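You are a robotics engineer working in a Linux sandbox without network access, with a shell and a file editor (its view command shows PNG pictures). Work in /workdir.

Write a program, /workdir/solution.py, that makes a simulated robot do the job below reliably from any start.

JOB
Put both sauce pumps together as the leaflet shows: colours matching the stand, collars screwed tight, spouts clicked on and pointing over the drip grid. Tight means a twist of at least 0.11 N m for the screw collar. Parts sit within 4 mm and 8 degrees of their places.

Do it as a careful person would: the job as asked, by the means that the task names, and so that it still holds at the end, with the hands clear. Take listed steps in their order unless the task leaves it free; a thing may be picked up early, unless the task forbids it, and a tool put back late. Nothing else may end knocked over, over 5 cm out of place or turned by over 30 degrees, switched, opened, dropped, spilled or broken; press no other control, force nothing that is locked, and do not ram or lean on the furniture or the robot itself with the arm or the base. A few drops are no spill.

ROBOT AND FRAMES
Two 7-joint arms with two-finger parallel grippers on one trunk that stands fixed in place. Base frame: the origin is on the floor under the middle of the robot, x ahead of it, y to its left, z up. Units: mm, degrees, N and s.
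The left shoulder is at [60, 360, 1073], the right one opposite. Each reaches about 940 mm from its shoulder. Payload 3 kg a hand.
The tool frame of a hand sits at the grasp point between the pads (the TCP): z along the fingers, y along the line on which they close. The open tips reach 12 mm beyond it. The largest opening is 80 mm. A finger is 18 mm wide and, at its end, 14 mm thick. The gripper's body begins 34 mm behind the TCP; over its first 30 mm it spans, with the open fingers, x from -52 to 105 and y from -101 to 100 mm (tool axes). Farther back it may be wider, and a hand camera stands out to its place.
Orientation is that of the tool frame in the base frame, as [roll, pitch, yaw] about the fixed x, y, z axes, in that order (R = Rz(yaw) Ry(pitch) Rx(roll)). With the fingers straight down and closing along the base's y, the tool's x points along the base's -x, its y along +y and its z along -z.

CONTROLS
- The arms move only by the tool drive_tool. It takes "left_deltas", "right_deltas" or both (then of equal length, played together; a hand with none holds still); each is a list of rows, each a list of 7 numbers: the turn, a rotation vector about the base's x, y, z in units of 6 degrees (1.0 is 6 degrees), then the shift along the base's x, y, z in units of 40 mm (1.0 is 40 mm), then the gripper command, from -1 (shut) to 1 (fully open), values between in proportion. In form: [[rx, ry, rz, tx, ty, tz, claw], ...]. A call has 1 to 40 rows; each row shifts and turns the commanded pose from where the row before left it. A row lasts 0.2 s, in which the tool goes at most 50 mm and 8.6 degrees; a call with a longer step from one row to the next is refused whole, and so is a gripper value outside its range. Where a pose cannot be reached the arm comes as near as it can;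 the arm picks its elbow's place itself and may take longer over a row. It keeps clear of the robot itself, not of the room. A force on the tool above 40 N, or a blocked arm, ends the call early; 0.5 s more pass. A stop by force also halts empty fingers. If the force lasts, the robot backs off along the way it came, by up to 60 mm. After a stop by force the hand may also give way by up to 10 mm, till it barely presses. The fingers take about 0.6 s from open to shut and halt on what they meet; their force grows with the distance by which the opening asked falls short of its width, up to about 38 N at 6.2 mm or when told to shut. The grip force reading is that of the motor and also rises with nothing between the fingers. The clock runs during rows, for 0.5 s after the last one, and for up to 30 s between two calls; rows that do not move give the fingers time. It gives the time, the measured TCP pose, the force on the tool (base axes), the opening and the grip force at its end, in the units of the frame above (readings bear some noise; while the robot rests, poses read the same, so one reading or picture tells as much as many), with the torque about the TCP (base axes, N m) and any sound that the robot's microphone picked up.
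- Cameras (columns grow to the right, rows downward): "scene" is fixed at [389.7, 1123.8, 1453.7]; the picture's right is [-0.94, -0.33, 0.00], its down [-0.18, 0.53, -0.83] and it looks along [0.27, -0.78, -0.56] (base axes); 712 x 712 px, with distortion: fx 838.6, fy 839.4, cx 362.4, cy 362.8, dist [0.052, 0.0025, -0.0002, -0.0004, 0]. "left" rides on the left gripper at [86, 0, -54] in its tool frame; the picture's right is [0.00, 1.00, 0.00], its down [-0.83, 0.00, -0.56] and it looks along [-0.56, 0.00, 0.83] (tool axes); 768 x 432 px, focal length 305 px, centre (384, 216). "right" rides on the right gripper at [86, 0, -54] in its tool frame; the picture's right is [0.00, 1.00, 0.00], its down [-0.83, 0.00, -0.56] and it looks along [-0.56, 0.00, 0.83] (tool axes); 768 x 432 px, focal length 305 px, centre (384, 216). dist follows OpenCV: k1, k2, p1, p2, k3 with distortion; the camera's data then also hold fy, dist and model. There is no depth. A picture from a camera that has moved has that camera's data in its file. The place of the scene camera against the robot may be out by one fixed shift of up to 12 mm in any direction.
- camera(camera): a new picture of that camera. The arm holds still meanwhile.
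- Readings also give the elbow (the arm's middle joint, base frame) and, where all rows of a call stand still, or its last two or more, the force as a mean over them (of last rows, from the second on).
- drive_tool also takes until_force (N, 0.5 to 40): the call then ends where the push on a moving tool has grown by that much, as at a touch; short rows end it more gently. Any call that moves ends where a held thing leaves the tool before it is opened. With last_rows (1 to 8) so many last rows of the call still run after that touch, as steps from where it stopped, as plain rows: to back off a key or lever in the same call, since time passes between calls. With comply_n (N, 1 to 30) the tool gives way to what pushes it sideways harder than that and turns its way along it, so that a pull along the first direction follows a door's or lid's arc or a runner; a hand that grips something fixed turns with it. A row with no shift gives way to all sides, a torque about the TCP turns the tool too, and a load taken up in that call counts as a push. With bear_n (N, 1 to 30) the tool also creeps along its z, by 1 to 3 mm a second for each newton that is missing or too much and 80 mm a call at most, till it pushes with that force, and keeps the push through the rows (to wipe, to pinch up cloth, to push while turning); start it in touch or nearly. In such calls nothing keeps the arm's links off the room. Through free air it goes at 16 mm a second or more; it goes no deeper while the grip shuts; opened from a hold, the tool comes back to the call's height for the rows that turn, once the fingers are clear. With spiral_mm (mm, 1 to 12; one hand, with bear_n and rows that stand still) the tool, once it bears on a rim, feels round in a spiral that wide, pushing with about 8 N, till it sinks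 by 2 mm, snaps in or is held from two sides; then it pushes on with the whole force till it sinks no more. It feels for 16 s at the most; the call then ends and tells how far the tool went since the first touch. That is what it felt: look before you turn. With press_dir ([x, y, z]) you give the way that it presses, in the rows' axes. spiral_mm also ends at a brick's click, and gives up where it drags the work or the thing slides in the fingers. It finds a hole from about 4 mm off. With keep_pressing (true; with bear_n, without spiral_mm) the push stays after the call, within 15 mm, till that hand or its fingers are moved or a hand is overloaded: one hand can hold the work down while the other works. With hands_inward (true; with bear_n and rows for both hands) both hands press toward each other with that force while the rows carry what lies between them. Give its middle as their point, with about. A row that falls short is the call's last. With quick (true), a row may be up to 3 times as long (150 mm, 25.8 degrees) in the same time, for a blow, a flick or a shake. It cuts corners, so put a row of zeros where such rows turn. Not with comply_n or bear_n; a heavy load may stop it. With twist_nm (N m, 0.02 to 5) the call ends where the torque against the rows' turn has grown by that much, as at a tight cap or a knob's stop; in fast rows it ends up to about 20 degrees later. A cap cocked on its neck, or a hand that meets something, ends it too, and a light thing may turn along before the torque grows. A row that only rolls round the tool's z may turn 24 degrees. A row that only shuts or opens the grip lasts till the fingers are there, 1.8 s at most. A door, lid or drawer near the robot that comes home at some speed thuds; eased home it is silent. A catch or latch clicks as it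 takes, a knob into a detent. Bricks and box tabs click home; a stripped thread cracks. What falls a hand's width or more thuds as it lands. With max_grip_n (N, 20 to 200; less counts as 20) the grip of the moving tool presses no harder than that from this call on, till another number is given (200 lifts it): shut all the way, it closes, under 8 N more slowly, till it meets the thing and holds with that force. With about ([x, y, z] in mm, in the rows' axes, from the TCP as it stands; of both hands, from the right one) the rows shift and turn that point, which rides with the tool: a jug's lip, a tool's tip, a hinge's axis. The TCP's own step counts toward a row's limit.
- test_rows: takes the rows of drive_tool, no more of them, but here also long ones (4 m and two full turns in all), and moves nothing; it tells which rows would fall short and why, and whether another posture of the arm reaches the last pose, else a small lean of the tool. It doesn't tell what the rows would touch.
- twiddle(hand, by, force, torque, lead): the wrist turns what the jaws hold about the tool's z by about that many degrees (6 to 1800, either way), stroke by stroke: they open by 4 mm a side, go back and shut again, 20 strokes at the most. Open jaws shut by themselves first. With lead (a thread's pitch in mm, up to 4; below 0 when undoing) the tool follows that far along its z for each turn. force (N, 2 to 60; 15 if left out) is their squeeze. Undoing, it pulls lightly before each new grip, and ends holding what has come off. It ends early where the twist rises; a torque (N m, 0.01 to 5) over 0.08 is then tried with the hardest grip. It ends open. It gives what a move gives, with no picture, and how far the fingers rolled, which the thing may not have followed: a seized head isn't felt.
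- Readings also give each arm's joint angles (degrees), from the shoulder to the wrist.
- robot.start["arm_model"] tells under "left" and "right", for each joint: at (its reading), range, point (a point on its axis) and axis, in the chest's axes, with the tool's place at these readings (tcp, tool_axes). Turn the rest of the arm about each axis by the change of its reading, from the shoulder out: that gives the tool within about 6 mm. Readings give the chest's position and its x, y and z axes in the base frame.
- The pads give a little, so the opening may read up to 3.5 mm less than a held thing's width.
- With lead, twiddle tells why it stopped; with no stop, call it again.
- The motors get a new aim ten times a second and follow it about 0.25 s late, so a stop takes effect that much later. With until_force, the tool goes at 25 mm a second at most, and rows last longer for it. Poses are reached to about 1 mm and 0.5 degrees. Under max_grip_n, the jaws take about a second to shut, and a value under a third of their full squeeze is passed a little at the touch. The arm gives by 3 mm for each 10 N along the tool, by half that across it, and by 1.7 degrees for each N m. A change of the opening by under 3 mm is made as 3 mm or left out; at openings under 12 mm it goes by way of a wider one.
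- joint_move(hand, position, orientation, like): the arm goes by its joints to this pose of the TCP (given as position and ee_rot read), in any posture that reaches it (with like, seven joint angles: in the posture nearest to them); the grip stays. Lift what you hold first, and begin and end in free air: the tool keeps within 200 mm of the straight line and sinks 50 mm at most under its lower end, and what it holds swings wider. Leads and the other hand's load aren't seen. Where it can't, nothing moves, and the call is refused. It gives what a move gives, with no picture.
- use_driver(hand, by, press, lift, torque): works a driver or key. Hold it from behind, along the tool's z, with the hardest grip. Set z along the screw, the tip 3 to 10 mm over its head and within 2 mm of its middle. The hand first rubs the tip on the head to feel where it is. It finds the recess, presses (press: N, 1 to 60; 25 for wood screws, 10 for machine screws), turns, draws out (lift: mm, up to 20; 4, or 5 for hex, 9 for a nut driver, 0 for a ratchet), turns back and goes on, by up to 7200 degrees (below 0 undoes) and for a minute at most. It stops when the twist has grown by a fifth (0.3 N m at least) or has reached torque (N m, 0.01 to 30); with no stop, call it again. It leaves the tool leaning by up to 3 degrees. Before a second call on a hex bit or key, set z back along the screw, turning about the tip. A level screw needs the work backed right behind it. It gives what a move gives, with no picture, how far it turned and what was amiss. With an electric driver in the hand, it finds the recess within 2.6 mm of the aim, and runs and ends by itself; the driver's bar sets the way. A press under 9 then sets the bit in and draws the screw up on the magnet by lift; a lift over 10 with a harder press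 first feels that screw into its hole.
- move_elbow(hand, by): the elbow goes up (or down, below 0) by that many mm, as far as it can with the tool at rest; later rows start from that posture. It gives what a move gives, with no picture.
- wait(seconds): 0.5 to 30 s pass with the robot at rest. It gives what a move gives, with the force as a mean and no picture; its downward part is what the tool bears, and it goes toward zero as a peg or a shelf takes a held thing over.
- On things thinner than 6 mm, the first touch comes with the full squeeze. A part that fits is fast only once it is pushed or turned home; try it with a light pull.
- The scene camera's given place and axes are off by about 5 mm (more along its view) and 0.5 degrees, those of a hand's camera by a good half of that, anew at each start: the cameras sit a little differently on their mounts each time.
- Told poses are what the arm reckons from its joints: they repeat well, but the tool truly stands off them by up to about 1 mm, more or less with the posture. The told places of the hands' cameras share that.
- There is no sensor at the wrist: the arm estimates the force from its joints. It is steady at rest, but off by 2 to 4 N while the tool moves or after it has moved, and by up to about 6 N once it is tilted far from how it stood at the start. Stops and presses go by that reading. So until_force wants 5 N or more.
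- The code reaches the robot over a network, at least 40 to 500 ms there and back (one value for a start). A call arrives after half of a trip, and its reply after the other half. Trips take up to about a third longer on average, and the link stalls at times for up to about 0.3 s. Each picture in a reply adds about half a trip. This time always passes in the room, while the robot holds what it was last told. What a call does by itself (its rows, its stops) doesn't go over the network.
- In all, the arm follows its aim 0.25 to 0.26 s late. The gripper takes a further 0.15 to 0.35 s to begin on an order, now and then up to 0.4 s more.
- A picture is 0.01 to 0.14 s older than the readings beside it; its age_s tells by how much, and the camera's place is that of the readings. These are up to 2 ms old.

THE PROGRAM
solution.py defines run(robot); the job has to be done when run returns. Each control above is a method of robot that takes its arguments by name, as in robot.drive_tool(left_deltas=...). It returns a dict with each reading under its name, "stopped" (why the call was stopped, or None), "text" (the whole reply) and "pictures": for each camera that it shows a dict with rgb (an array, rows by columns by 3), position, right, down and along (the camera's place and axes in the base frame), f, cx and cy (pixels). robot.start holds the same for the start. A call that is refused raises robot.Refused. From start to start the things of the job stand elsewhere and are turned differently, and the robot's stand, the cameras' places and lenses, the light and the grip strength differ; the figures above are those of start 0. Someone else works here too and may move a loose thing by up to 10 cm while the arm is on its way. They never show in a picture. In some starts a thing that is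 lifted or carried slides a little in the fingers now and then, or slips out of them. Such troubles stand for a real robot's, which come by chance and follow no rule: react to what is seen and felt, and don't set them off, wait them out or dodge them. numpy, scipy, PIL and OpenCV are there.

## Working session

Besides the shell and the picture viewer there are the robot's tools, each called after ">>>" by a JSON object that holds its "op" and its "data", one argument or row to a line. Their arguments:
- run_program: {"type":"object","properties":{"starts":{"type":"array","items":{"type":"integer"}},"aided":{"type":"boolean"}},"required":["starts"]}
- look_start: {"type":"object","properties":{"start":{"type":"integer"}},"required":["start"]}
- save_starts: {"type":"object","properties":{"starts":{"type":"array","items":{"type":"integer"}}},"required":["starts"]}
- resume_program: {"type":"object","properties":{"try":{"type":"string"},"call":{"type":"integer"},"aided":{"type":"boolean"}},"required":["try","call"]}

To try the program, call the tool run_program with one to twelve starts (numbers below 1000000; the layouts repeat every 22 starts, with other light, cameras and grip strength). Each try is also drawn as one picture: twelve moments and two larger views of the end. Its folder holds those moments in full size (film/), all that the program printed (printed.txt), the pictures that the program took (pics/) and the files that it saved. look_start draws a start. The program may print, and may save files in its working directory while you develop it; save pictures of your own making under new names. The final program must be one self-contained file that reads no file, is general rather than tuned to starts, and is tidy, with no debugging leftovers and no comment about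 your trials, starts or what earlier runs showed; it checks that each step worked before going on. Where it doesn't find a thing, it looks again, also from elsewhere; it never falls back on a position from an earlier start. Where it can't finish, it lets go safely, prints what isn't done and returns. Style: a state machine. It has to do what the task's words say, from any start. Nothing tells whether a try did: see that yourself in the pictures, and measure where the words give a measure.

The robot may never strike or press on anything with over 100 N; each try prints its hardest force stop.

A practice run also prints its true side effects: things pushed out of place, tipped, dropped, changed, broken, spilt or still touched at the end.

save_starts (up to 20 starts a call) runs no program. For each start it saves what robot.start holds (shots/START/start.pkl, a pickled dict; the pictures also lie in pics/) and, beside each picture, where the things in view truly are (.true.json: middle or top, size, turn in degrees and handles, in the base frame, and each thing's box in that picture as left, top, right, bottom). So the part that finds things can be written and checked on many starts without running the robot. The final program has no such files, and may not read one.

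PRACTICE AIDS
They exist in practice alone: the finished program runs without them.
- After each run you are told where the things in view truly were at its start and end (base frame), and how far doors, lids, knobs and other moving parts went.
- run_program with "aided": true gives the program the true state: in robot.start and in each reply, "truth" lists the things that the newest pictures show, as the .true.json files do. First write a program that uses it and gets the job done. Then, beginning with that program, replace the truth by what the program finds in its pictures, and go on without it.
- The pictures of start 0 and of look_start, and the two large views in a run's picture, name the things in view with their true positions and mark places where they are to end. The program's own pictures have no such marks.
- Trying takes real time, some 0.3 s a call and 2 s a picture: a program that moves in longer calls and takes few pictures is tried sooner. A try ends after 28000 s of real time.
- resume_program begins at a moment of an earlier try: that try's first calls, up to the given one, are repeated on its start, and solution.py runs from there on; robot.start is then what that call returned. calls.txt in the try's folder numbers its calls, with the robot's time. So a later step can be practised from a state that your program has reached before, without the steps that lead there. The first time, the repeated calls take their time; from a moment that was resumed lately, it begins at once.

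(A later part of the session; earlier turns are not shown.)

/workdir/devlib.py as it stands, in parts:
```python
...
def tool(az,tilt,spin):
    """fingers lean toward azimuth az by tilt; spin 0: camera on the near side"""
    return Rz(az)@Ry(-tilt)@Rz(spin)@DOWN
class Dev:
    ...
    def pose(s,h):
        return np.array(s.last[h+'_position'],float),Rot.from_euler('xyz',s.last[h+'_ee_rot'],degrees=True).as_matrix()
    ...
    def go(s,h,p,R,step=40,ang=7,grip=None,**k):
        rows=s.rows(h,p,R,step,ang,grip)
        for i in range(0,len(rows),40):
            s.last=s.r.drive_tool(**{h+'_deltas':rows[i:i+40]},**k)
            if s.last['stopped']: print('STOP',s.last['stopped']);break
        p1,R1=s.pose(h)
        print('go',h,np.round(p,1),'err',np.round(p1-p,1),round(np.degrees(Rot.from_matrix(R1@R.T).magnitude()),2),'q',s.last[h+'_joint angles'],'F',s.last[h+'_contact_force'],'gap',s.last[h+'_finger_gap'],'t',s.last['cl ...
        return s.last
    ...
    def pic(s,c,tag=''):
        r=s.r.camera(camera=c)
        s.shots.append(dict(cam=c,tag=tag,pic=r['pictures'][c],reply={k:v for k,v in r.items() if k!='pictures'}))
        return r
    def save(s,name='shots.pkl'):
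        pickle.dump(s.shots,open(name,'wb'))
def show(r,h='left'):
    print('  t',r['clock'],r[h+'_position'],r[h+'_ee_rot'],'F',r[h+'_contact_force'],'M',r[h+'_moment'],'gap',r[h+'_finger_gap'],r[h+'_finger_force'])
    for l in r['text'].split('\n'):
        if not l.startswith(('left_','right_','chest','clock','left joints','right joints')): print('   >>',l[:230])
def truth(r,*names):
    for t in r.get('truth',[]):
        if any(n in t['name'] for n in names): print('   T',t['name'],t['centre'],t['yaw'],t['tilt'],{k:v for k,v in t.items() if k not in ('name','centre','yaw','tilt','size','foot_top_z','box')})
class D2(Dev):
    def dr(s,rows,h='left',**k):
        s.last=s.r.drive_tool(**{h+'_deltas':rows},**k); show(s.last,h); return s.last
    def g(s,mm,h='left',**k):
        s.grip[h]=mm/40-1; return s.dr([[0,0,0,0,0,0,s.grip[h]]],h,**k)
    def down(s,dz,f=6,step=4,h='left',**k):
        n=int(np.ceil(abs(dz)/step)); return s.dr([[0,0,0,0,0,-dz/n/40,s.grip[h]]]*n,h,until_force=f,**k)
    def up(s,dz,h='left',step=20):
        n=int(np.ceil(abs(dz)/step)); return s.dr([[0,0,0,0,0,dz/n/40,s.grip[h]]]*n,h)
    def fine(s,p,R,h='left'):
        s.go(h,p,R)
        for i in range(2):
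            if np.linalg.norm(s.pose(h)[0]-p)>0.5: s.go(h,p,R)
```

>>> {"op": "resume_program", "data": {
  "try": "010_start0",
  "call": 148,
  "aided": true
}}

```text
start 0: the program ran to its end; ended at 363 s after 14 calls; force stops 0; side effects: none; picture: runs/011_start0/film.png
truly, at the start (base frame, mm): pump stand middle [677.0, 211.0, 765.0], turned 101.0 degrees; sesame oil jar middle [821.0, 635.0, 793.0], turned 16.0 degrees; pump barrel middle [946.0, 378.0, 793.0], turned -170.0 degrees; valve ball middle [736.0, 669.0, 755.0], turned -139.0 degrees; pump spring middle [613.0, 457.0, 765.0], turned -151.0 degrees; pump plunger middle [691.0, 356.0, 771.0], turned 12.0 degrees; soy sauce jar middle [805.0, -214.0, 793.0], turned 118.0 degrees; pump barrel middle [834.0, 16.0, 767.0], turned -149.0 degrees; valve ball middle [686.0, -29.0, 755.0], turned -99.0 degrees; pump spring middle [693.0, -74.0, 765.0], turned -87.0 degrees; pump plunger middle [715.0, -145.0, 779.0], turned -141.0 degrees; screw collar middle [669.0, 421.0, 757.0], turned 70.0 degrees; sesame oil spout middle [725.0, 564.0, 759.0], turned -44.0 degrees; screw collar middle [690.0, 34.0, 757.0], turned -37.0 degrees; soy sauce spout middle [673.0, -241.0, 759.0], turned 4.0 degrees; pump rack middle [751.0, -85.0, 782.0], turned -95.0 degrees
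truly, at the end (base frame, mm): pump stand middle [676.0, 211.0, 765.0], turned 100.0 degrees; sesame oil jar middle [665.0, 162.0, 793.0], turned -81.0 degrees; pump barrel middle [665.0, 161.0, 813.0], turned -82.0 degrees; pump plunger middle [664.0, 162.0, 876.0], turned -125.0 degrees; soy sauce jar middle [805.0, -214.0, 793.0], turned 118.0 degrees; pump barrel middle [834.0, 16.0, 767.0], turned -149.0 degrees; valve ball middle [686.0, -29.0, 755.0], turned -99.0 degrees; screw collar middle [665.0, 161.0, 862.0], turned 88.0 degrees; sesame oil spout middle [725.0, 564.0, 759.0], turned -44.0 degrees; screw collar middle [690.0, 34.0, 757.0], turned -37.0 degrees; pump rack middle [751.0, -85.0, 782.0], turned -95.0 degrees; pump rack middle [764.0, 530.0, 782.0], turned -91.0 degrees; sauce pumps leaflet middle [1120.0, 167.0, 873.0], turned -84.0 degrees
   T pump plunger [663.0, 164.0, 876.0] -67.0 2 {}
   T pump barrel [834.0, 16.0, 767.0] -149.0 73 {}
   T pump plunger [715.0, -145.0, 779.0] -141.0 0 {}
   T screw collar [664.0, 164.0, 867.0] 81.0 0 {}
   T screw collar [690.0, 34.0, 757.0] -37.0 0 {}
  t 283.8 [664.4, 164.3, 879.4] [179.9, -0.2, -50.4] F [-0.1, 0.1, 0.4] M [0.18, -0.04, 0.12] gap 54.6 0.1
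   >> fingers rolled: 180.0
   >> strokes: 3
None [-15.2, 34.8, 36.1, 107.0, -27.2, 46.9, -195.4]
   T pump stand [676.0, 211.0, 765.0] 100.0 0 {}
   T pump barrel [665.0, 163.0, 813.0] -81.0 0 {}
   T pump plunger [664.0, 164.0, 876.0] -76.0 2 {}
   T pump barrel [834.0, 16.0, 767.0] -149.0 73 {}
   T pump plunger [715.0, -145.0, 779.0] -141.0 0 {}
   T screw collar [665.0, 163.0, 866.0] -98.0 0 {}
   T screw collar [690.0, 34.0, 757.0] -37.0 0 {}
  t 309.7 [665.1, 164.6, 878.4] [179.9, -0.2, -50.4] F [-0.2, 1.2, 1.6] M [-0.16, -0.18, -0.18] gap 54.6 0.1
   >> fingers rolled: 180.0
   >> strokes: 3
None [-16.8, 35.7, 37.9, 106.8, -28.9, 47.4, -194.4]
   T pump stand [676.0, 211.0, 765.0] 100.0 0 {}
   T pump barrel [665.0, 162.0, 813.0] -81.0 0 {}
   T pump plunger [665.0, 163.0, 876.0] -93.0 2 {}
   T pump barrel [834.0, 16.0, 767.0] -149.0 73 {}
   T pump plunger [715.0, -145.0, 779.0] -141.0 0 {}
   T screw collar [665.0, 162.0, 865.0] 84.0 0 {}
   T screw collar [690.0, 34.0, 757.0] -37.0 0 {}
  t 335.4 [664.6, 164.4, 876.9] [179.8, -0.5, -50.4] F [-0.7, -0.3, 0.8] M [0.26, -0.03, -0.06] gap 54.6 0.0
   >> fingers rolled: 180.0
   >> strokes: 3
None [-18.3, 36.4, 39.4, 106.9, -30.3, 47.3, -193.7]
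   T pump stand [676.0, 211.0, 765.0] 100.0 0 {}
   T pump barrel [665.0, 163.0, 813.0] -80.0 0 {}
   T pump plunger [664.0, 164.0, 876.0] -102.0 2 {}
   T pump barrel [834.0, 16.0, 767.0] -149.0 73 {}
   T pump plunger [715.0, -145.0, 779.0] -141.0 0 {}
   T screw collar [665.0, 163.0, 863.0] -95.0 0 {}
   T screw collar [690.0, 34.0, 757.0] -37.0 0 {}
  t 361.5 [664.5, 165.1, 875.9] [179.6, -0.7, -50.4] F [0.1, -0.7, 2.4] M [0.17, -0.09, -0.04] gap 54.6 0.0
   >> fingers rolled: 180.0
   >> strokes: 3
None [-19.5, 37.1, 40.8, 107.0, -31.3, 47.4, -193.2]
   T pump stand [676.0, 211.0, 765.0] 100.0 0 {}
   T pump barrel [665.0, 161.0, 813.0] -82.0 0 {}
   T pump plunger [664.0, 162.0, 876.0] -125.0 2 {}
   T pump barrel [834.0, 16.0, 767.0] -149.0 73 {}
   T pump plunger [715.0, -145.0, 779.0] -141.0 0 {}
   T screw collar [665.0, 161.0, 862.0] 88.0 0 {}
   T screw collar [690.0, 34.0, 757.0] -37.0 0 {}
```

```bash
cd /workdir && grep -v "834.0\|715.0\|690.0" runs/011_start0/printed.txt | head -30; cat runs/011_start0/calls.txt | tail -16; ls runs/011_start0 runs/011_start0/pics
```

```text
  t 239.6 [665.6, 163.7, 881.7] [-179.8, -0.1, 9.8] F [-0.6, -0.1, 0.2] M [0.0, -0.22, 0.01] gap 54.8 0.0
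   >> fingers rolled: 180.0
   >> strokes: 2
None [1.8, 30.0, 17.4, 107.6, -12.7, 44.3, -144.0]
   T pump stand [676.0, 211.0, 765.0] 100.0 0 {}
   T pump barrel [665.0, 161.0, 813.0] -80.0 0 {}
   T pump plunger [664.0, 162.0, 876.0] -14.0 2 {}
   T screw collar [665.0, 161.0, 869.0] -99.0 0 {}
  t 257.4 [664.6, 163.4, 880.9] [179.9, 0.0, -50.4] F [-1.1, 0.2, -0.2] M [-0.02, -0.19, -0.17] gap 54.8 0.0
   >> fingers rolled: 180.0
   >> strokes: 2
None [-12.9, 33.9, 33.6, 107.0, -25.0, 46.6, -196.6]
   T pump stand [676.0, 211.0, 765.0] 100.0 0 {}
   T pump barrel [664.0, 164.0, 813.0] -80.0 0 {}
   T pump plunger [663.0, 164.0, 876.0] -67.0 2 {}
   T screw collar [664.0, 164.0, 867.0] 81.0 0 {}
  t 283.8 [664.4, 164.3, 879.4] [179.9, -0.2, -50.4] F [-0.1, 0.1, 0.4] M [0.18, -0.04, 0.12] gap 54.6 0.1
   >> fingers rolled: 180.0
   >> strokes: 3
None [-15.2, 34.8, 36.1, 107.0, -27.2, 46.9, -195.4]
   T pump stand [676.0, 211.0, 765.0] 100.0 0 {}
   T pump barrel [665.0, 163.0, 813.0] -81.0 0 {}
   T pump plunger [664.0, 164.0, 876.0] -76.0 2 {}
   T screw collar [665.0, 163.0, 866.0] -98.0 0 {}
  t 309.7 [665.1, 164.6, 878.4] [179.9, -0.2, -50.4] F [-0.2, 1.2, 1.6] M [-0.16, -0.18, -0.18] gap 54.6 0.1
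   >> fingers rolled: 180.0
   >> strokes: 3
None [-16.8, 35.7, 37.9, 106.8, -28.9, 47.4, -194.4]
   T pump stand [676.0, 211.0, 765.0] 100.0 0 {}
   T pump barrel [665.0, 162.0, 813.0] -81.0 0 {}
147 229.4 s camera
148 229.9 s camera
149 231.3 s wait
150 239.6 s twiddle
151 239.9 s camera
152 257.4 s twiddle
153 257.7 s camera
154 283.8 s twiddle
155 284.1 s camera
156 309.7 s twiddle
157 309.9 s camera
158 335.4 s twiddle
159 335.7 s camera
160 361.5 s twiddle
161 361.8 s camera
162 362.3 s camera
runs/011_start0:
calls.txt
film
film.png
pics
printed.txt
shots.pkl
solution.py

runs/011_start0/pics:
179_left.json
179_left.png
182_right.json
182_right.png
185_right.json
185_right.png
188_right.json
188_right.png
191_right.json
191_right.png
194_right.json
194_right.png
197_right.json
197_right.png
198_left.json
198_left.png
```

```bash
cd /workdir && cat > tmp/e10.py <<'EOF'
PO=np.array([665.3,161.7,0])
def T(r):
    print('   T',[(t['name'][-7:],t['centre'],t['yaw'],t['tilt']) for t in r.get('truth',[]) if abs(t['centre'][0]-670)<30 and abs(t['centre'][1]-180)<50])
def run(robot):
    d=D2(robot); Z=np.array([0,0,1.]); d.grip['left']=.3
    d.last=robot.wait(seconds=0.5)
    def roll(deg,per,**k):
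        n=int(np.ceil(abs(deg)/per)); return d.dr([[0,0,-deg/n/6,0,0,-deg/n/360*k.get('lead',0)/40,d.grip['left']]]*n,**{a:b for a,b in k.items() if a!='lead'})
    d.go('left',PO+876*Z,tool(0,0,130),grip=.2)
    roll(-200,23.9); print(d.last['left_joint angles'])
    for i in range(3):
        d.g(0,max_grip_n=200); T(d.pic('right'))
        for j in range(5):
            r=roll(40,10,lead=3,twist_nm=0.3); T(d.pic('right'))
            if r['stopped']: break
        d.last=robot.wait(seconds=0.5); show(d.last)
        d.g(48)
        if r['stopped']: break
        roll(-200,23.9)
    d.pic('left')
    d.save()
EOF
cat devlib.py tmp/e10.py > solution.py
```

```text
(no output)
```

>>> {"op": "resume_program", "data": {
  "try": "011_start0",
  "call": 162,
  "aided": true
}}

```text
start 0: the program ran to its end; ended at 375 s after 10 calls; force stops 0; side effects: none; picture: runs/012_start0/film.png
truly, at the start (base frame, mm): pump stand middle [677.0, 211.0, 765.0], turned 101.0 degrees; sesame oil jar middle [821.0, 635.0, 793.0], turned 16.0 degrees; pump barrel middle [946.0, 378.0, 793.0], turned -170.0 degrees; valve ball middle [736.0, 669.0, 755.0], turned -139.0 degrees; pump spring middle [613.0, 457.0, 765.0], turned -151.0 degrees; pump plunger middle [691.0, 356.0, 771.0], turned 12.0 degrees; soy sauce jar middle [805.0, -214.0, 793.0], turned 118.0 degrees; pump barrel middle [834.0, 16.0, 767.0], turned -149.0 degrees; valve ball middle [686.0, -29.0, 755.0], turned -99.0 degrees; pump spring middle [693.0, -74.0, 765.0], turned -87.0 degrees; pump plunger middle [715.0, -145.0, 779.0], turned -141.0 degrees; screw collar middle [669.0, 421.0, 757.0], turned 70.0 degrees; sesame oil spout middle [725.0, 564.0, 759.0], turned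 -44.0 degrees; screw collar middle [690.0, 34.0, 757.0], turned -37.0 degrees; soy sauce spout middle [673.0, -241.0, 759.0], turned 4.0 degrees; pump rack middle [751.0, -85.0, 782.0], turned -95.0 degrees
truly, at the end (base frame, mm): pump stand middle [676.0, 211.0, 765.0], turned 100.0 degrees; sesame oil jar middle [665.0, 162.0, 793.0], turned -79.0 degrees; pump barrel middle [665.0, 162.0, 813.0], turned -78.0 degrees; pump plunger middle [664.0, 162.0, 876.0], turned -122.0 degrees; soy sauce jar middle [805.0, -214.0, 793.0], turned 118.0 degrees; pump barrel middle [834.0, 16.0, 767.0], turned -149.0 degrees; valve ball middle [686.0, -29.0, 755.0], turned -99.0 degrees; pump spring middle [693.0, -74.0, 765.0], turned -87.0 degrees; pump plunger middle [715.0, -145.0, 779.0], turned -141.0 degrees; screw collar middle [665.0, 162.0, 861.0], turned 82.0 degrees; sesame oil spout middle [725.0, 564.0, 759.0], turned -44.0 degrees; screw collar middle [690.0, 34.0, 757.0], turned -37.0 degrees; soy sauce spout middle [673.0, -241.0, 759.0], turned 4.0 degrees; pump rack middle [751.0, -85.0, 782.0], turned -95.0 degrees; pump rack middle [764.0, 530.0, 782.0], turned -91.0 degrees; sauce pumps leaflet middle [1120.0, 167.0, 873.0], turned -84.0 degrees
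go left [665.3 161.7 876. ] err [ 0.4  0.2 -0.3] 0.37 q [-18.7, 37.4, 40.4, 106.2, -31.4, 48.1, -192.4] F [-0.1, -0.6, 1.2] gap 47.7 t 365.2
  t 367.8 [664.7, 162.1, 875.8] [-179.9, -0.1, 150.4] F [-1.3, 0.5, 0.5] M [-0.04, -0.08, -0.11] gap 47.7 0.1
[13.1, 29.4, 5.4, 107.8, -3.8, 43.1, -9.1]
  t 369.7 [664.9, 161.7, 875.9] [-179.9, 0.1, 150.2] F [-1.0, 0.0, 0.1] M [-0.02, -0.02, -0.09] gap 36.1 38.7
   T [('p stand', [676.0, 211.0, 765.0], 100.0, 0), ('oil jar', [665.0, 162.0, 793.0], -81.0, 0), (' barrel', [665.0, 161.0, 813.0], -82.0, 0), ('plunger', [664.0, 161.0, 876.0], -121.0, 2), (' collar', [665.0, 161.0, 862.0], 88.0, 0)]
  t 371.5 [665.2, 162.5, 875.7] [180.0, 0.0, 136.1] F [-1.6, 0.2, 1.3] M [0.05, -0.33, -0.19] gap 35.9 37.7
   >> stopped in row 3 (left hand): the torque grew by the amount asked; the commanded pose is now the measured one
   T [('p stand', [676.0, 211.0, 765.0], 100.0, 0), ('oil jar', [665.0, 162.0, 793.0], -79.0, 0), (' barrel', [665.0, 162.0, 813.0], -78.0, 0), ('plunger', [664.0, 163.0, 876.0], -122.0, 2), (' collar', [665.0, 162.0, 861.0], 82.0, 0)]
  t 373.4 [665.3, 162.3, 875.7] [180.0, 0.0, 136.1] F [-1.5, 0.5, 1.4] M [0.1, -0.33, -0.2] gap 35.9 37.4
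  t 374.6 [665.3, 162.3, 875.8] [180.0, 0.0, 136.1] F [-1.5, 0.4, 1.4] M [0.05, -0.33, -0.2] gap 47.9 0.1
```

```bash
cd /workdir && cat > tmp/e11.py <<'EOF'
PO=np.array([665.3,161.7,0])
def T(r):
    print('   T',[(t['name'][-7:],t['centre'],t['yaw'],t['tilt']) for t in r.get('truth',[]) if abs(t['centre'][0]-670)<30 and abs(t['centre'][1]-180)<50])
def run(robot):
    d=D2(robot); Z=np.array([0,0,1.]); d.grip['left']=.2
    d.last=robot.wait(seconds=0.5)
    for i in range(3):
        d.go('left',PO+875.5*Z,tool(0,0,-20),ang=8)
        d.last=robot.twiddle(hand='left',by=360,force=20,torque=0.16,lead=3); show(d.last); print(d.last['stopped'], d.last['left_joint angles'])
        print({k:v for k,v in d.last.items() if k not in ('pictures','text','truth') and not k.startswith(('left_','right_'))})
        r=d.pic('right'); T(r)
    print(r['truth'])
    d.pic('left')
    d.save()
EOF
cat devlib.py tmp/e11.py > solution.py; tail -1 runs/012_start0/calls.txt
```

```text
172 374.9 s camera
```

>>> {"op": "resume_program", "data": {
  "try": "012_start0",
  "call": 172,
  "aided": true
}}

```text
start 0: the program ran to its end; ended at 423 s after 11 calls; force stops 0; side effects: none; picture: runs/013_start0/film.png
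truly, at the start (base frame, mm): pump stand middle [677.0, 211.0, 765.0], turned 101.0 degrees; sesame oil jar middle [821.0, 635.0, 793.0], turned 16.0 degrees; pump barrel middle [946.0, 378.0, 793.0], turned -170.0 degrees; valve ball middle [736.0, 669.0, 755.0], turned -139.0 degrees; pump spring middle [613.0, 457.0, 765.0], turned -151.0 degrees; pump plunger middle [691.0, 356.0, 771.0], turned 12.0 degrees; soy sauce jar middle [805.0, -214.0, 793.0], turned 118.0 degrees; pump barrel middle [834.0, 16.0, 767.0], turned -149.0 degrees; valve ball middle [686.0, -29.0, 755.0], turned -99.0 degrees; pump spring middle [693.0, -74.0, 765.0], turned -87.0 degrees; pump plunger middle [715.0, -145.0, 779.0], turned -141.0 degrees; screw collar middle [669.0, 421.0, 757.0], turned 70.0 degrees; sesame oil spout middle [725.0, 564.0, 759.0], turned -44.0 degrees; screw collar middle [690.0, 34.0, 757.0], turned -37.0 degrees; soy sauce spout middle [673.0, -241.0, 759.0], turned 4.0 degrees; pump rack middle [751.0, -85.0, 782.0], turned -95.0 degrees
truly, at the end (base frame, mm): pump stand middle [676.0, 211.0, 765.0], turned 100.0 degrees; sesame oil jar middle [665.0, 162.0, 793.0], turned -82.0 degrees; pump barrel middle [665.0, 162.0, 813.0], turned -81.0 degrees; pump plunger middle [664.0, 163.0, 876.0], turned -131.0 degrees; soy sauce jar middle [805.0, -214.0, 793.0], turned 118.0 degrees; pump barrel middle [834.0, 16.0, 767.0], turned -149.0 degrees; valve ball middle [686.0, -29.0, 755.0], turned -99.0 degrees; pump spring middle [693.0, -74.0, 765.0], turned -87.0 degrees; pump plunger middle [715.0, -145.0, 779.0], turned -141.0 degrees; screw collar middle [665.0, 162.0, 861.0], turned 79.0 degrees; sesame oil spout middle [725.0, 564.0, 759.0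], turned -44.0 degrees; screw collar middle [690.0, 34.0, 757.0], turned -37.0 degrees; soy sauce spout middle [673.0, -241.0, 759.0], turned 4.0 degrees; pump rack middle [751.0, -85.0, 782.0], turned -95.0 degrees; pump rack middle [764.0, 530.0, 782.0], turned -91.0 degrees; sauce pumps leaflet middle [1120.0, 167.0, 873.0], turned -84.0 degrees
1.0, 765.0], 100.0, 0), ('oil jar', [665.0, 162.0, 793.0], -82.0, 0), (' barrel', [665.0, 162.0, 813.0], -81.0, 0), ('plunger', [664.0, 163.0, 876.0], -131.0, 2), (' collar', [665.0, 162.0, 861.0], 79.0, 0)]
[{'name': 'pump stand', 'centre': [676.0, 211.0, 765.0], 'size': [190.0, 140.0, 50.0], 'yaw': 100.0, 'tilt': 0, 'foot_top_z': [740.0, 790.0]}, {'name': 'sesame oil jar', 'centre': [665.0, 162.0, 793.0], 'size': [56.0, 70.0, 90.0], 'yaw': -82.0, 'tilt': 0, 'foot_top_z': [748.0, 838.0]}, {'name': 'pump barrel', 'centre': [665.0, 162.0, 813.0], 'size': [56.0, 70.0, 106.0], 'yaw': -81.0, 'tilt': 0, 'foot_top_z': [760.0, 866.0]}, {'name': 'pump plunger', 'centre': [664.0, 163.0, 876.0], 'size': [17.0, 17.0, 63.0], 'yaw': -131.0, 'tilt': 2, 'foot_top_z': [844.0, 908.0]}, {'name': 'soy sauce jar', 'centre': [805.0, -214.0, 793.0], 'size': [56.0, 70.0, 90.0], 'yaw': 118.0, 'tilt': 0, 'foot_top_z': [748.0, 838.0]}, {'name': 'pump barrel', 'centre': [834.0, 16.0, 767.0], 'size': [56.0, 70.0, 106.0], 'yaw': -149.0, 'tilt': 73, 'foot_top_z': [725.0, 810.0]}, {'name': 'valve ball', 'centre': [686.0, -29.0, 755.0], 'size': [14.0, 14.0, 14.0], 'yaw': -99.0, 'tilt': 0, 'foot_top_z': [748.0, 762.0]}, {'name': 'pump spring', 'centre': [693.0, -74.0, 765.0], 'size': [16.0, 16.0, 34.0], 'yaw': -87.0, 'tilt': 0, 'foot_top_z': [748.0, 782.0]}, {'name': 'pump plunger', 'centre': [715.0, -145.0, 779.0], 'size': [17.0, 17.0, 63.0], 'yaw': -141.0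, 'tilt': 0, 'foot_top_z': [748.0, 811.0]}, {'name': 'screw collar', 'centre': [665.0, 162.0, 861.0], 'size': [37.0, 37.0, 19.0], 'yaw': 79.0, 'tilt': 0, 'foot_top_z': [852.0, 871.0]}, {'name': 'sesame oil spout', 'centre': [725.0, 564.0, 759.0], 'size': [28.0, 81.0, 22.0], 'yaw': -44.0, 'tilt': 0, 'foot_top_z': [748.0, 770.0]}, {'name': 'screw collar', 'centre': [690.0, 34.0, 757.0], 'size': [37.0, 37.0, 19.0], 'yaw': -37.0, 'tilt': 0, 'foot_top_z': [748.0, 767.0]}, {'name': 'soy sauce spout', 'centre': [673.0, -241.0, 759.0], 'size': [28.0, 81.0, 22.0], 'yaw': 4.0, 'tilt': 0, 'foot_top_z': [748.0, 770.0]}, {'name': 'pump rack', 'centre': [751.0, -85.0, 782.0], 'size': [290.0, 330.0, 84.0], 'yaw': -95.0, 'tilt': 0, 'foot_top_z': [740.0, 824.0]}, {'name': 'pump rack', 'centre': [764.0, 530.0, 782.0], 'size': [290.0, 330.0, 84.0], 'yaw': -91.0, 'tilt': 0, 'foot_top_z': [740.0, 824.0]}, {'name': 'sauce pumps leaflet', 'centre': [1120.0, 167.0, 873.0], 'size': [420.0, 193.0, 265.0], 'yaw': -84.0, 'tilt': 0, 'foot_top_z': [740.0, 1005.0]}]
```

```bash
cd /workdir && cut -c1-400 runs/013_start0/printed.txt | head -40; tail -12 runs/013_start0/calls.txt
```

```text
go left [665.3 161.7 875.5] err [ 0.  -0.4  0.1] 0.1 q [14.5, 29.4, 3.8, 107.7, -2.6, 42.9, -0.2] F [-0.8, 0.2, 0.4] gap 47.9 t 377.8
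  t 391.4 [665.4, 162.6, 875.5] [180.0, 0.0, 146.5] F [-0.6, 0.9, 0.3] M [0.0, -0.07, -0.19] gap 55.0 0.0
   >> fingers rolled: 2.0
   >> strokes: 2
   >> stopped: the twist at the wrist rose to the torque asked for
the twist at the wrist rose to the torque asked for [12.2, 29.6, 6.2, 107.6, -4.5, 43.1, -12.5]
{'stopped': 'the twist at the wrist rose to the torque asked for', 'clock': 391.4, 'chest position': [-0.0, 0.0, 1073.1], 'chest axes': [[1.0, 0.0, 0.0], [0.0, 1.0, 0.0], [0.0, 0.0, 1.0]], 'fingers rolled': 2.0, 'strokes': 2}
   T [('p stand', [676.0, 211.0, 765.0], 100.0, 0), ('oil jar', [665.0, 162.0, 793.0], -82.0, 0), (' barrel', [665.0, 162.0, 813.0], -81.0, 0), ('plunger', [664.0, 163.0, 876.0], -130.0, 2), (' collar', [665.0, 162.0, 861.0], 79.0, 0)]
go left [665.3 161.7 875.5] err [-0.3 -1.1  0.1] 0.22 q [14.6, 29.5, 3.9, 107.6, -2.7, 43.0, 0.1] F [0.0, -0.2, 0.7] gap 48.1 t 393.1
  t 406.6 [665.3, 161.7, 875.8] [180.0, -0.1, 145.5] F [0.2, -0.7, 0.9] M [-0.01, -0.1, 0.06] gap 55.2 0.0
   >> fingers rolled: 2.0
   >> strokes: 2
   >> stopped: the twist at the wrist rose to the torque asked for
the twist at the wrist rose to the torque asked for [12.0, 29.6, 6.5, 107.6, -4.8, 43.1, -13.3]
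{'stopped': 'the twist at the wrist rose to the torque asked for', 'clock': 406.6, 'chest position': [-0.0, 0.0, 1073.1], 'chest axes': [[1.0, 0.0, 0.0], [0.0, 1.0, 0.0], [0.0, 0.0, 1.0]], 'fingers rolled': 2.0, 'strokes': 2}
   T [('p stand', [676.0, 211.0, 765.0], 100.0, 0), ('oil jar', [665.0, 162.0, 793.0], -81.0, 0), (' barrel', [665.0, 162.0, 813.0], -80.0, 0), ('plunger', [664.0, 162.0, 876.0], -130.0, 2), (' collar', [665.0, 162.0, 861.0], 80.0, 0)]
go left [665.3 161.7 875.5] err [0.1 0.  0.2] 0.0 q [14.4, 29.5, 4.0, 107.6, -2.9, 43.0, -0.1] F [-0.2, -0.4, -0.9] gap 48.3 t 408.8
  t 422.3 [665.7, 162.2, 875.7] [-180.0, -0.1, 147.0] F [-0.2, -0.1, 0.3] M [0.07, 0.0, -0.16] gap 55.0 0.0
   >> fingers rolled: 3.0
   >> strokes: 2
   >> stopped: the twist at the wrist rose to the torque asked for
the twist at the wrist rose to the torque asked for [12.1, 29.7, 6.4, 107.5, -4.6, 43.2, -11.9]
{'stopped': 'the twist at the wrist rose to the torque asked for', 'clock': 422.3, 'chest position': [-0.0, 0.0, 1073.1], 'chest axes': [[1.0, 0.0, 0.0], [0.0, 1.0, 0.0], [0.0, 0.0, 1.0]], 'fingers rolled': 3.0, 'strokes': 2}
   T [('p stand', [676.0, 211.0, 765.0], 100.0, 0), ('oil jar', [665.0, 162.0, 793.0], -82.0, 0), (' barrel', [665.0, 162.0, 813.0], -81.0, 0), ('plunger', [664.0, 163.0, 876.0], -131.0, 2), (' collar', [665.0, 162.0, 861.0], 79.0, 0)]
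[{'name': 'pump stand', 'centre': [676.0, 211.0, 765.0], 'size': [190.0, 140.0, 50.0], 'yaw': 100.0, 'tilt': 0, 'foot_top_z': [740.0, 790.0]}, {'name': 'sesame oil jar', 'centre': [665.0, 162.0, 793.0], 'size': [56.0, 70.0, 90.0], 'yaw': -82.0, 'tilt': 0, 'foot_top_z': [748.0, 838.0]}, {'name': 'pump barrel', 'centre': [665.0, 162.0, 813.0], 'size': [56.0, 70.0, 106.0], 'yaw': -81.0, 'tilt': 0, 'f
172 374.9 s camera
173 376.4 s wait
174 377.8 s drive_tool
175 391.4 s twiddle
176 391.7 s camera
177 393.1 s drive_tool
178 406.6 s twiddle
179 406.9 s camera
180 408.8 s drive_tool
181 422.3 s twiddle
182 422.6 s camera
183 423.1 s camera
```

```bash
cd /workdir
cat > tmp/e12.py <<'EOF'
PO=np.array([665.3,161.7,0])
def T(r):
    print('   T',[(t['name'][-7:],t['centre'],t['yaw'],t['tilt']) for t in r.get('truth',[]) if abs(t['centre'][0]-680)<40 and abs(t['centre'][1]-180)<50 and t['name'][-5:] in ('spout','unger','ollar','stand')])
def run(robot):
    d=D2(robot); Z=np.array([0,0,1.]); d.grip['left']=.2
    d.last=robot.wait(seconds=0.5)
    for tq in (0.25,):
        d.go('left',PO+875.5*Z,tool(0,0,-20),ang=8)
        d.last=robot.twiddle(hand='left',by=120,force=20,torque=tq,lead=3); show(d.last)
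        r=d.pic('right'); T(r)
    d.up(90)
    p=np.array([742.8,585.0,0]); R0=tool(0,0,-43.5+90)
    d.go('left',p+960*Z,R0,grip=.3); d.go('left',p+800*Z,R0); truth(d.pic('left'),'oil spout'); d.fine(p+763*Z,R0); d.g(0,max_grip_n=200); d.up(50); truth(d.pic('left'),'oil spout')
    d.up(150); R=tool(0,0,10.5+180)
    R=tool(0,0,10.5)
    print(d.pose('left')[1])
    d.go('left',PO+975*Z,tool(0,0,100.5-90+0)); r=d.pic('right'); T(r); d.pic('left')
    d.save()
EOF
cat devlib.py tmp/e12.py > solution.py
```

```text
(no output)
```

>>> {"op": "resume_program", "data": {
  "try": "013_start0",
  "call": 183,
  "aided": true
}}

```text
start 0: the program ran to its end; ended at 461 s after 16 calls; force stops 0; side effects: pump head oil is still touched; picture: runs/014_start0/film.png
truly, at the start (base frame, mm): pump stand middle [677.0, 211.0, 765.0], turned 101.0 degrees; sesame oil jar middle [821.0, 635.0, 793.0], turned 16.0 degrees; pump barrel middle [946.0, 378.0, 793.0], turned -170.0 degrees; valve ball middle [736.0, 669.0, 755.0], turned -139.0 degrees; pump spring middle [613.0, 457.0, 765.0], turned -151.0 degrees; pump plunger middle [691.0, 356.0, 771.0], turned 12.0 degrees; soy sauce jar middle [805.0, -214.0, 793.0], turned 118.0 degrees; pump barrel middle [834.0, 16.0, 767.0], turned -149.0 degrees; valve ball middle [686.0, -29.0, 755.0], turned -99.0 degrees; pump spring middle [693.0, -74.0, 765.0], turned -87.0 degrees; pump plunger middle [715.0, -145.0, 779.0], turned -141.0 degrees; screw collar middle [669.0, 421.0, 757.0], turned 70.0 degrees; sesame oil spout middle [725.0, 564.0, 759.0], turned -44.0 degrees; screw collar middle [690.0, 34.0, 757.0], turned -37.0 degrees; soy sauce spout middle [673.0, -241.0, 759.0],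 turned 4.0 degrees; pump rack middle [751.0, -85.0, 782.0], turned -95.0 degrees
truly, at the end (base frame, mm): pump stand middle [676.0, 211.0, 765.0], turned 100.0 degrees; sesame oil jar middle [665.0, 161.0, 793.0], turned -81.0 degrees; pump barrel middle [665.0, 161.0, 813.0], turned -81.0 degrees; pump plunger middle [664.0, 162.0, 876.0], turned -131.0 degrees; soy sauce jar middle [805.0, -214.0, 793.0], turned 118.0 degrees; pump barrel middle [834.0, 16.0, 767.0], turned -149.0 degrees; valve ball middle [686.0, -29.0, 755.0], turned -99.0 degrees; pump spring middle [693.0, -74.0, 765.0], turned -87.0 degrees; pump plunger middle [715.0, -145.0, 779.0], turned -141.0 degrees; screw collar middle [665.0, 161.0, 861.0], turned 79.0 degrees; sesame oil spout middle [638.0, 156.0, 971.0], turned -79.0 degrees; screw collar middle [690.0, 34.0, 757.0], turned -37.0 degrees; soy sauce spout middle [673.0, -241.0, 759.0], turned 4.0 degrees; pump rack middle [751.0, -85.0, 782.0], turned -95.0 degrees; pump rack middle [764.0, 530.0, 782.0], turned -91.0 degrees
go left [665.3 161.7 875.5] err [ 0.1 -0.6 -0.1] 0.25 q [14.3, 29.5, 4.1, 107.6, -2.8, 43.0, 0.2] F [-0.4, 0.0, 0.0] gap 48.1 t 426.2
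  t 439.8 [665.9, 161.6, 875.3] [180.0, -0.1, 146.3] F [-1.4, 1.1, 0.9] M [-0.06, -0.09, -0.09] gap 55.2 0.0
   >> fingers rolled: 12.0
   >> strokes: 2
   >> stopped: the twist at the wrist rose to the torque asked for
   T [('p stand', [676.0, 211.0, 765.0], 100.0, 0), ('plunger', [664.0, 162.0, 876.0], -131.0, 2), (' collar', [665.0, 161.0, 861.0], 79.0, 0)]
  t 442.0 [665.8, 161.5, 965.1] [180.0, -0.1, 146.3] F [-0.7, 0.8, 0.4] M [-0.08, -0.07, 0.07] gap 48.3 0.1
go left [742.8 585.  960. ] err [ 0.4 -1.4  1.5] 0.3 q [-8.1, 37.0, -13.0, 82.1, 8.6, 61.7, 24.0] F [-0.7, 1.3, 0.4] gap 52.3 t 446.0
go left [742.8 585.  800. ] err [ 0.   1.3 -0.5] 0.17 q [-10.0, 51.1, -10.6, 82.8, 11.4, 47.2, 22.1] F [-0.4, 0.7, 0.8] gap 52.3 t 448.5
   T sesame oil spout [725.0, 564.0, 759.0] -44.0 0 {}
go left [742.8 585.  763. ] err [-0.4 -0.1  0. ] 0.17 q [-10.3, 55.0, -10.0, 81.4, 11.9, 44.6, 22.0] F [-0.4, -1.1, 0.7] gap 52.3 t 450.1
  t 452.0 [742.2, 585.4, 763.3] [-179.9, -0.1, -133.4] F [0.2, -1.4, 1.5] M [0.11, 0.01, 0.11] gap 27.3 38.0
  t 453.4 [742.6, 585.6, 813.5] [-179.9, -0.1, -133.4] F [-1.3, -0.8, 0.3] M [0.01, -0.19, -0.28] gap 27.3 38.2
   T sesame oil spout [724.0, 565.0, 809.0] -43.0 0 {}
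  t 456.2 [741.8, 584.8, 963.8] [-179.9, -0.2, -133.4] F [-1.7, 0.8, -0.5] M [-0.04, 0.02, -0.02] gap 27.3 38.2
[[-0.68708332 -0.72657775 -0.00113027]
 [-0.72657024  0.68708204 -0.00373541]
 [ 0.00349065 -0.00174532 -0.99999238]]
go left [665.3 161.7 975. ] err [-0.2  0.  -0.2] 0.22 q [16.6, 20.7, 1.7, 105.1, -0.7, 54.1, 29.0] F [-1.4, -0.2, 0.9] gap 27.3 t 459.5
   T [('p stand', [676.0, 211.0, 765.0], 100.0, 0), ('plunger', [664.0, 162.0, 876.0], -131.0, 2), (' collar', [665.0, 161.0, 861.0], 79.0, 0)]
```

```bash
cd /workdir && tail -1 runs/014_start0/calls.txt; cat > tmp/e13.py <<'EOF'
PO=np.array([665.0,161.5,0])
def T(r):
    print('   T',[(t['name'][-7:],t['centre'],t['yaw'],t['tilt']) for t in r.get('truth',[]) if abs(t['centre'][0]-680)<40 and abs(t['centre'][1]-180)<50 and t['name'][-5:] in ('spout','unger')])
def run(robot):
    d=D2(robot); Z=np.array([0,0,1.]); d.grip['left']=-1
    d.last=robot.wait(seconds=0.5)
    d.pic('left')
    d.go('left',PO+975*Z,tool(0,0,-80)); R=tool(0,0,-169.5); d.go('left',PO+975*Z,R); T(d.pic('right')); d.pic('left')
    P=np.array([663.6,162.3,0])
    d.fine(P+930*Z,R); T(d.pic('right')); d.pic('left')
    d.down(40); T(d.pic('right'))
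    for i in range(9): 
        r=d.dr([[0,0,0,0,0,-.05,-1]]+[[0,0,0,0,0,0,-1]]*2)
        if r['left_contact_force'][2]>30: break
    T(d.pic('right'))
    d.dr([[0,0,0,0,0,.1,-1]]*3+[[0,0,0,0,0,0,-1]]*2)
    for i in range(3): 
        r=d.dr([[0,0,0,0,0,.05,-1]]+[[0,0,0,0,0,0,-1]]*2)
    T(d.pic('right'))
    d.save()
EOF
cat devlib.py tmp/e13.py > solution.py
```

```text
199 460.3 s camera
```

>>> {"op": "resume_program", "data": {
  "try": "014_start0",
  "call": 199,
  "aided": true
}}

```text
start 0: the program ran to its end; ended at 494 s after 26 calls; force stops 0; side effects: pump head oil is still touched; picture: runs/015_start0/film.png
truly, at the start (base frame, mm): pump stand middle [677.0, 211.0, 765.0], turned 101.0 degrees; sesame oil jar middle [821.0, 635.0, 793.0], turned 16.0 degrees; pump barrel middle [946.0, 378.0, 793.0], turned -170.0 degrees; valve ball middle [736.0, 669.0, 755.0], turned -139.0 degrees; pump spring middle [613.0, 457.0, 765.0], turned -151.0 degrees; pump plunger middle [691.0, 356.0, 771.0], turned 12.0 degrees; soy sauce jar middle [805.0, -214.0, 793.0], turned 118.0 degrees; pump barrel middle [834.0, 16.0, 767.0], turned -149.0 degrees; valve ball middle [686.0, -29.0, 755.0], turned -99.0 degrees; pump spring middle [693.0, -74.0, 765.0], turned -87.0 degrees; pump plunger middle [715.0, -145.0, 779.0], turned -141.0 degrees; screw collar middle [669.0, 421.0, 757.0], turned 70.0 degrees; sesame oil spout middle [725.0, 564.0, 759.0], turned -44.0 degrees; screw collar middle [690.0, 34.0, 757.0], turned -37.0 degrees; soy sauce spout middle [673.0, -241.0, 759.0], turned 4.0 degrees; pump rack middle [751.0, -85.0, 782.0], turned -95.0 degrees
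truly, at the end (base frame, mm): pump stand middle [676.0, 211.0, 765.0], turned 100.0 degrees; sesame oil jar middle [665.0, 161.0, 793.0], turned -81.0 degrees; pump barrel middle [664.0, 162.0, 813.0], turned -81.0 degrees; pump plunger middle [664.0, 162.0, 876.0], turned -130.0 degrees; soy sauce jar middle [805.0, -214.0, 793.0], turned 118.0 degrees; pump barrel middle [834.0, 16.0, 767.0], turned -149.0 degrees; valve ball middle [686.0, -29.0, 755.0], turned -99.0 degrees; pump spring middle [693.0, -74.0, 765.0], turned -87.0 degrees; pump plunger middle [715.0, -145.0, 779.0], turned -141.0 degrees; screw collar middle [664.0, 162.0, 861.0], turned 79.0 degrees; sesame oil spout middle [691.0, 167.0, 908.0], turned 101.0 degrees; screw collar middle [690.0, 34.0, 757.0], turned -37.0 degrees; soy sauce spout middle [673.0, -241.0, 759.0], turned 4.0 degrees; pump rack middle [751.0, -85.0, 782.0], turned -95.0 degrees; pump rack middle [764.0, 530.0, 782.0], turned -91.0 degrees
] gap 27.3 t 465.6
go left [665.  161.5 975. ] err [ 0.5  0.4 -0.5] 0.32 q [-6.3, 23.1, 27.0, 104.6, -12.5, 55.2, -143.1] F [-0.6, 0.1, 0.6] gap 27.3 t 469.0
   T [('plunger', [664.0, 162.0, 876.0], -131.0, 2), ('l spout', [692.0, 166.0, 970.0], 101.0, 0)]
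go left [663.6 162.3 930. ] err [-0.3  0.1  0.2] 0.4 q [-5.6, 26.4, 26.0, 107.0, -14.7, 49.9, -142.3] F [0.3, -0.6, 0.3] gap 27.3 t 471.2
   T [('plunger', [664.0, 162.0, 876.0], -131.0, 2), ('l spout', [690.0, 167.0, 926.0], 101.0, 0)]
  t 474.4 [664.0, 162.1, 913.5] [180.0, 0.0, 10.1] F [-0.2, -0.3, 2.2] M [0.04, -0.19, 0.01] gap 27.3 38.2
   >> stopped in row 7 (left hand): the force on the tool changed by as much as was asked; the commanded pose now lies on the row's line, as far along as the tool got
   T [('plunger', [664.0, 162.0, 875.0], -130.0, 0), ('l spout', [691.0, 166.0, 909.0], 101.0, 0)]
  t 476.2 [664.3, 161.9, 913.2] [180.0, -0.1, 10.1] F [-0.4, -0.3, 4.0] M [0.02, -0.19, 0.0] gap 27.3 37.9
  t 477.6 [664.2, 161.5, 912.3] [179.9, -0.2, 10.1] F [-0.4, -0.3, 7.9] M [0.02, -0.2, -0.06] gap 27.3 37.5
  t 479.0 [664.9, 161.9, 912.1] [179.9, -0.3, 10.1] F [-0.8, -0.1, 11.2] M [0.02, -0.21, -0.07] gap 27.3 38.2
  t 480.4 [664.9, 161.7, 911.9] [179.9, -0.3, 10.1] F [-0.8, -0.1, 13.4] M [0.01, -0.21, -0.07] gap 27.3 38.4
  t 481.8 [665.3, 161.4, 911.7] [179.9, -0.4, 10.1] F [-1.0, 0.1, 16.6] M [-0.01, -0.19, -0.08] gap 27.3 38.2
  t 483.2 [665.3, 161.5, 910.6] [179.9, -0.4, 10.1] F [-2.2, 1.2, 20.0] M [-0.04, -0.13, -0.04] gap 27.3 37.5
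   >> heard: snap
  t 484.6 [665.6, 161.3, 910.4] [179.9, -0.4, 10.1] F [-2.6, 1.6, 22.9] M [-0.02, -0.1, -0.04] gap 27.3 38.3
  t 486.0 [665.4, 161.3, 910.3] [179.8, -0.6, 10.1] F [-1.6, 1.1, 24.4] M [-0.01, -0.16, -0.04] gap 27.3 37.8
  t 487.4 [665.5, 161.3, 910.0] [179.8, -0.6, 10.1] F [-2.4, 1.5, 28.3] M [-0.01, -0.13, -0.02] gap 27.3 37.8
   T [('plunger', [666.0, 161.0, 873.0], -130.0, 0), ('l spout', [692.0, 166.0, 906.0], 101.0, 0)]
  t 489.6 [664.4, 161.8, 911.0] [179.9, -0.3, 10.1] F [-0.4, 0.6, 8.9] M [-0.04, -0.22, -0.12] gap 27.3 38.2
  t 491.0 [664.1, 162.1, 911.3] [179.9, -0.3, 10.1] F [0.9, -0.1, 6.4] M [-0.07, -0.28, -0.1] gap 27.3 38.2
  t 492.4 [664.4, 161.9, 911.8] [-180.0, -0.1, 10.1] F [-0.1, 0.2, 3.3] M [-0.08, -0.2, -0.1] gap 27.3 38.1
  t 493.8 [663.6, 162.3, 912.4] [-180.0, 0.0, 10.1] F [-0.8, 0.2, 0.5] M [-0.11, -0.28, -0.1] gap 27.3 38.2
   T [('plunger', [664.0, 162.0, 876.0], -130.0, 1), ('l spout', [690.0, 167.0, 908.0], 101.0, 1)]
```

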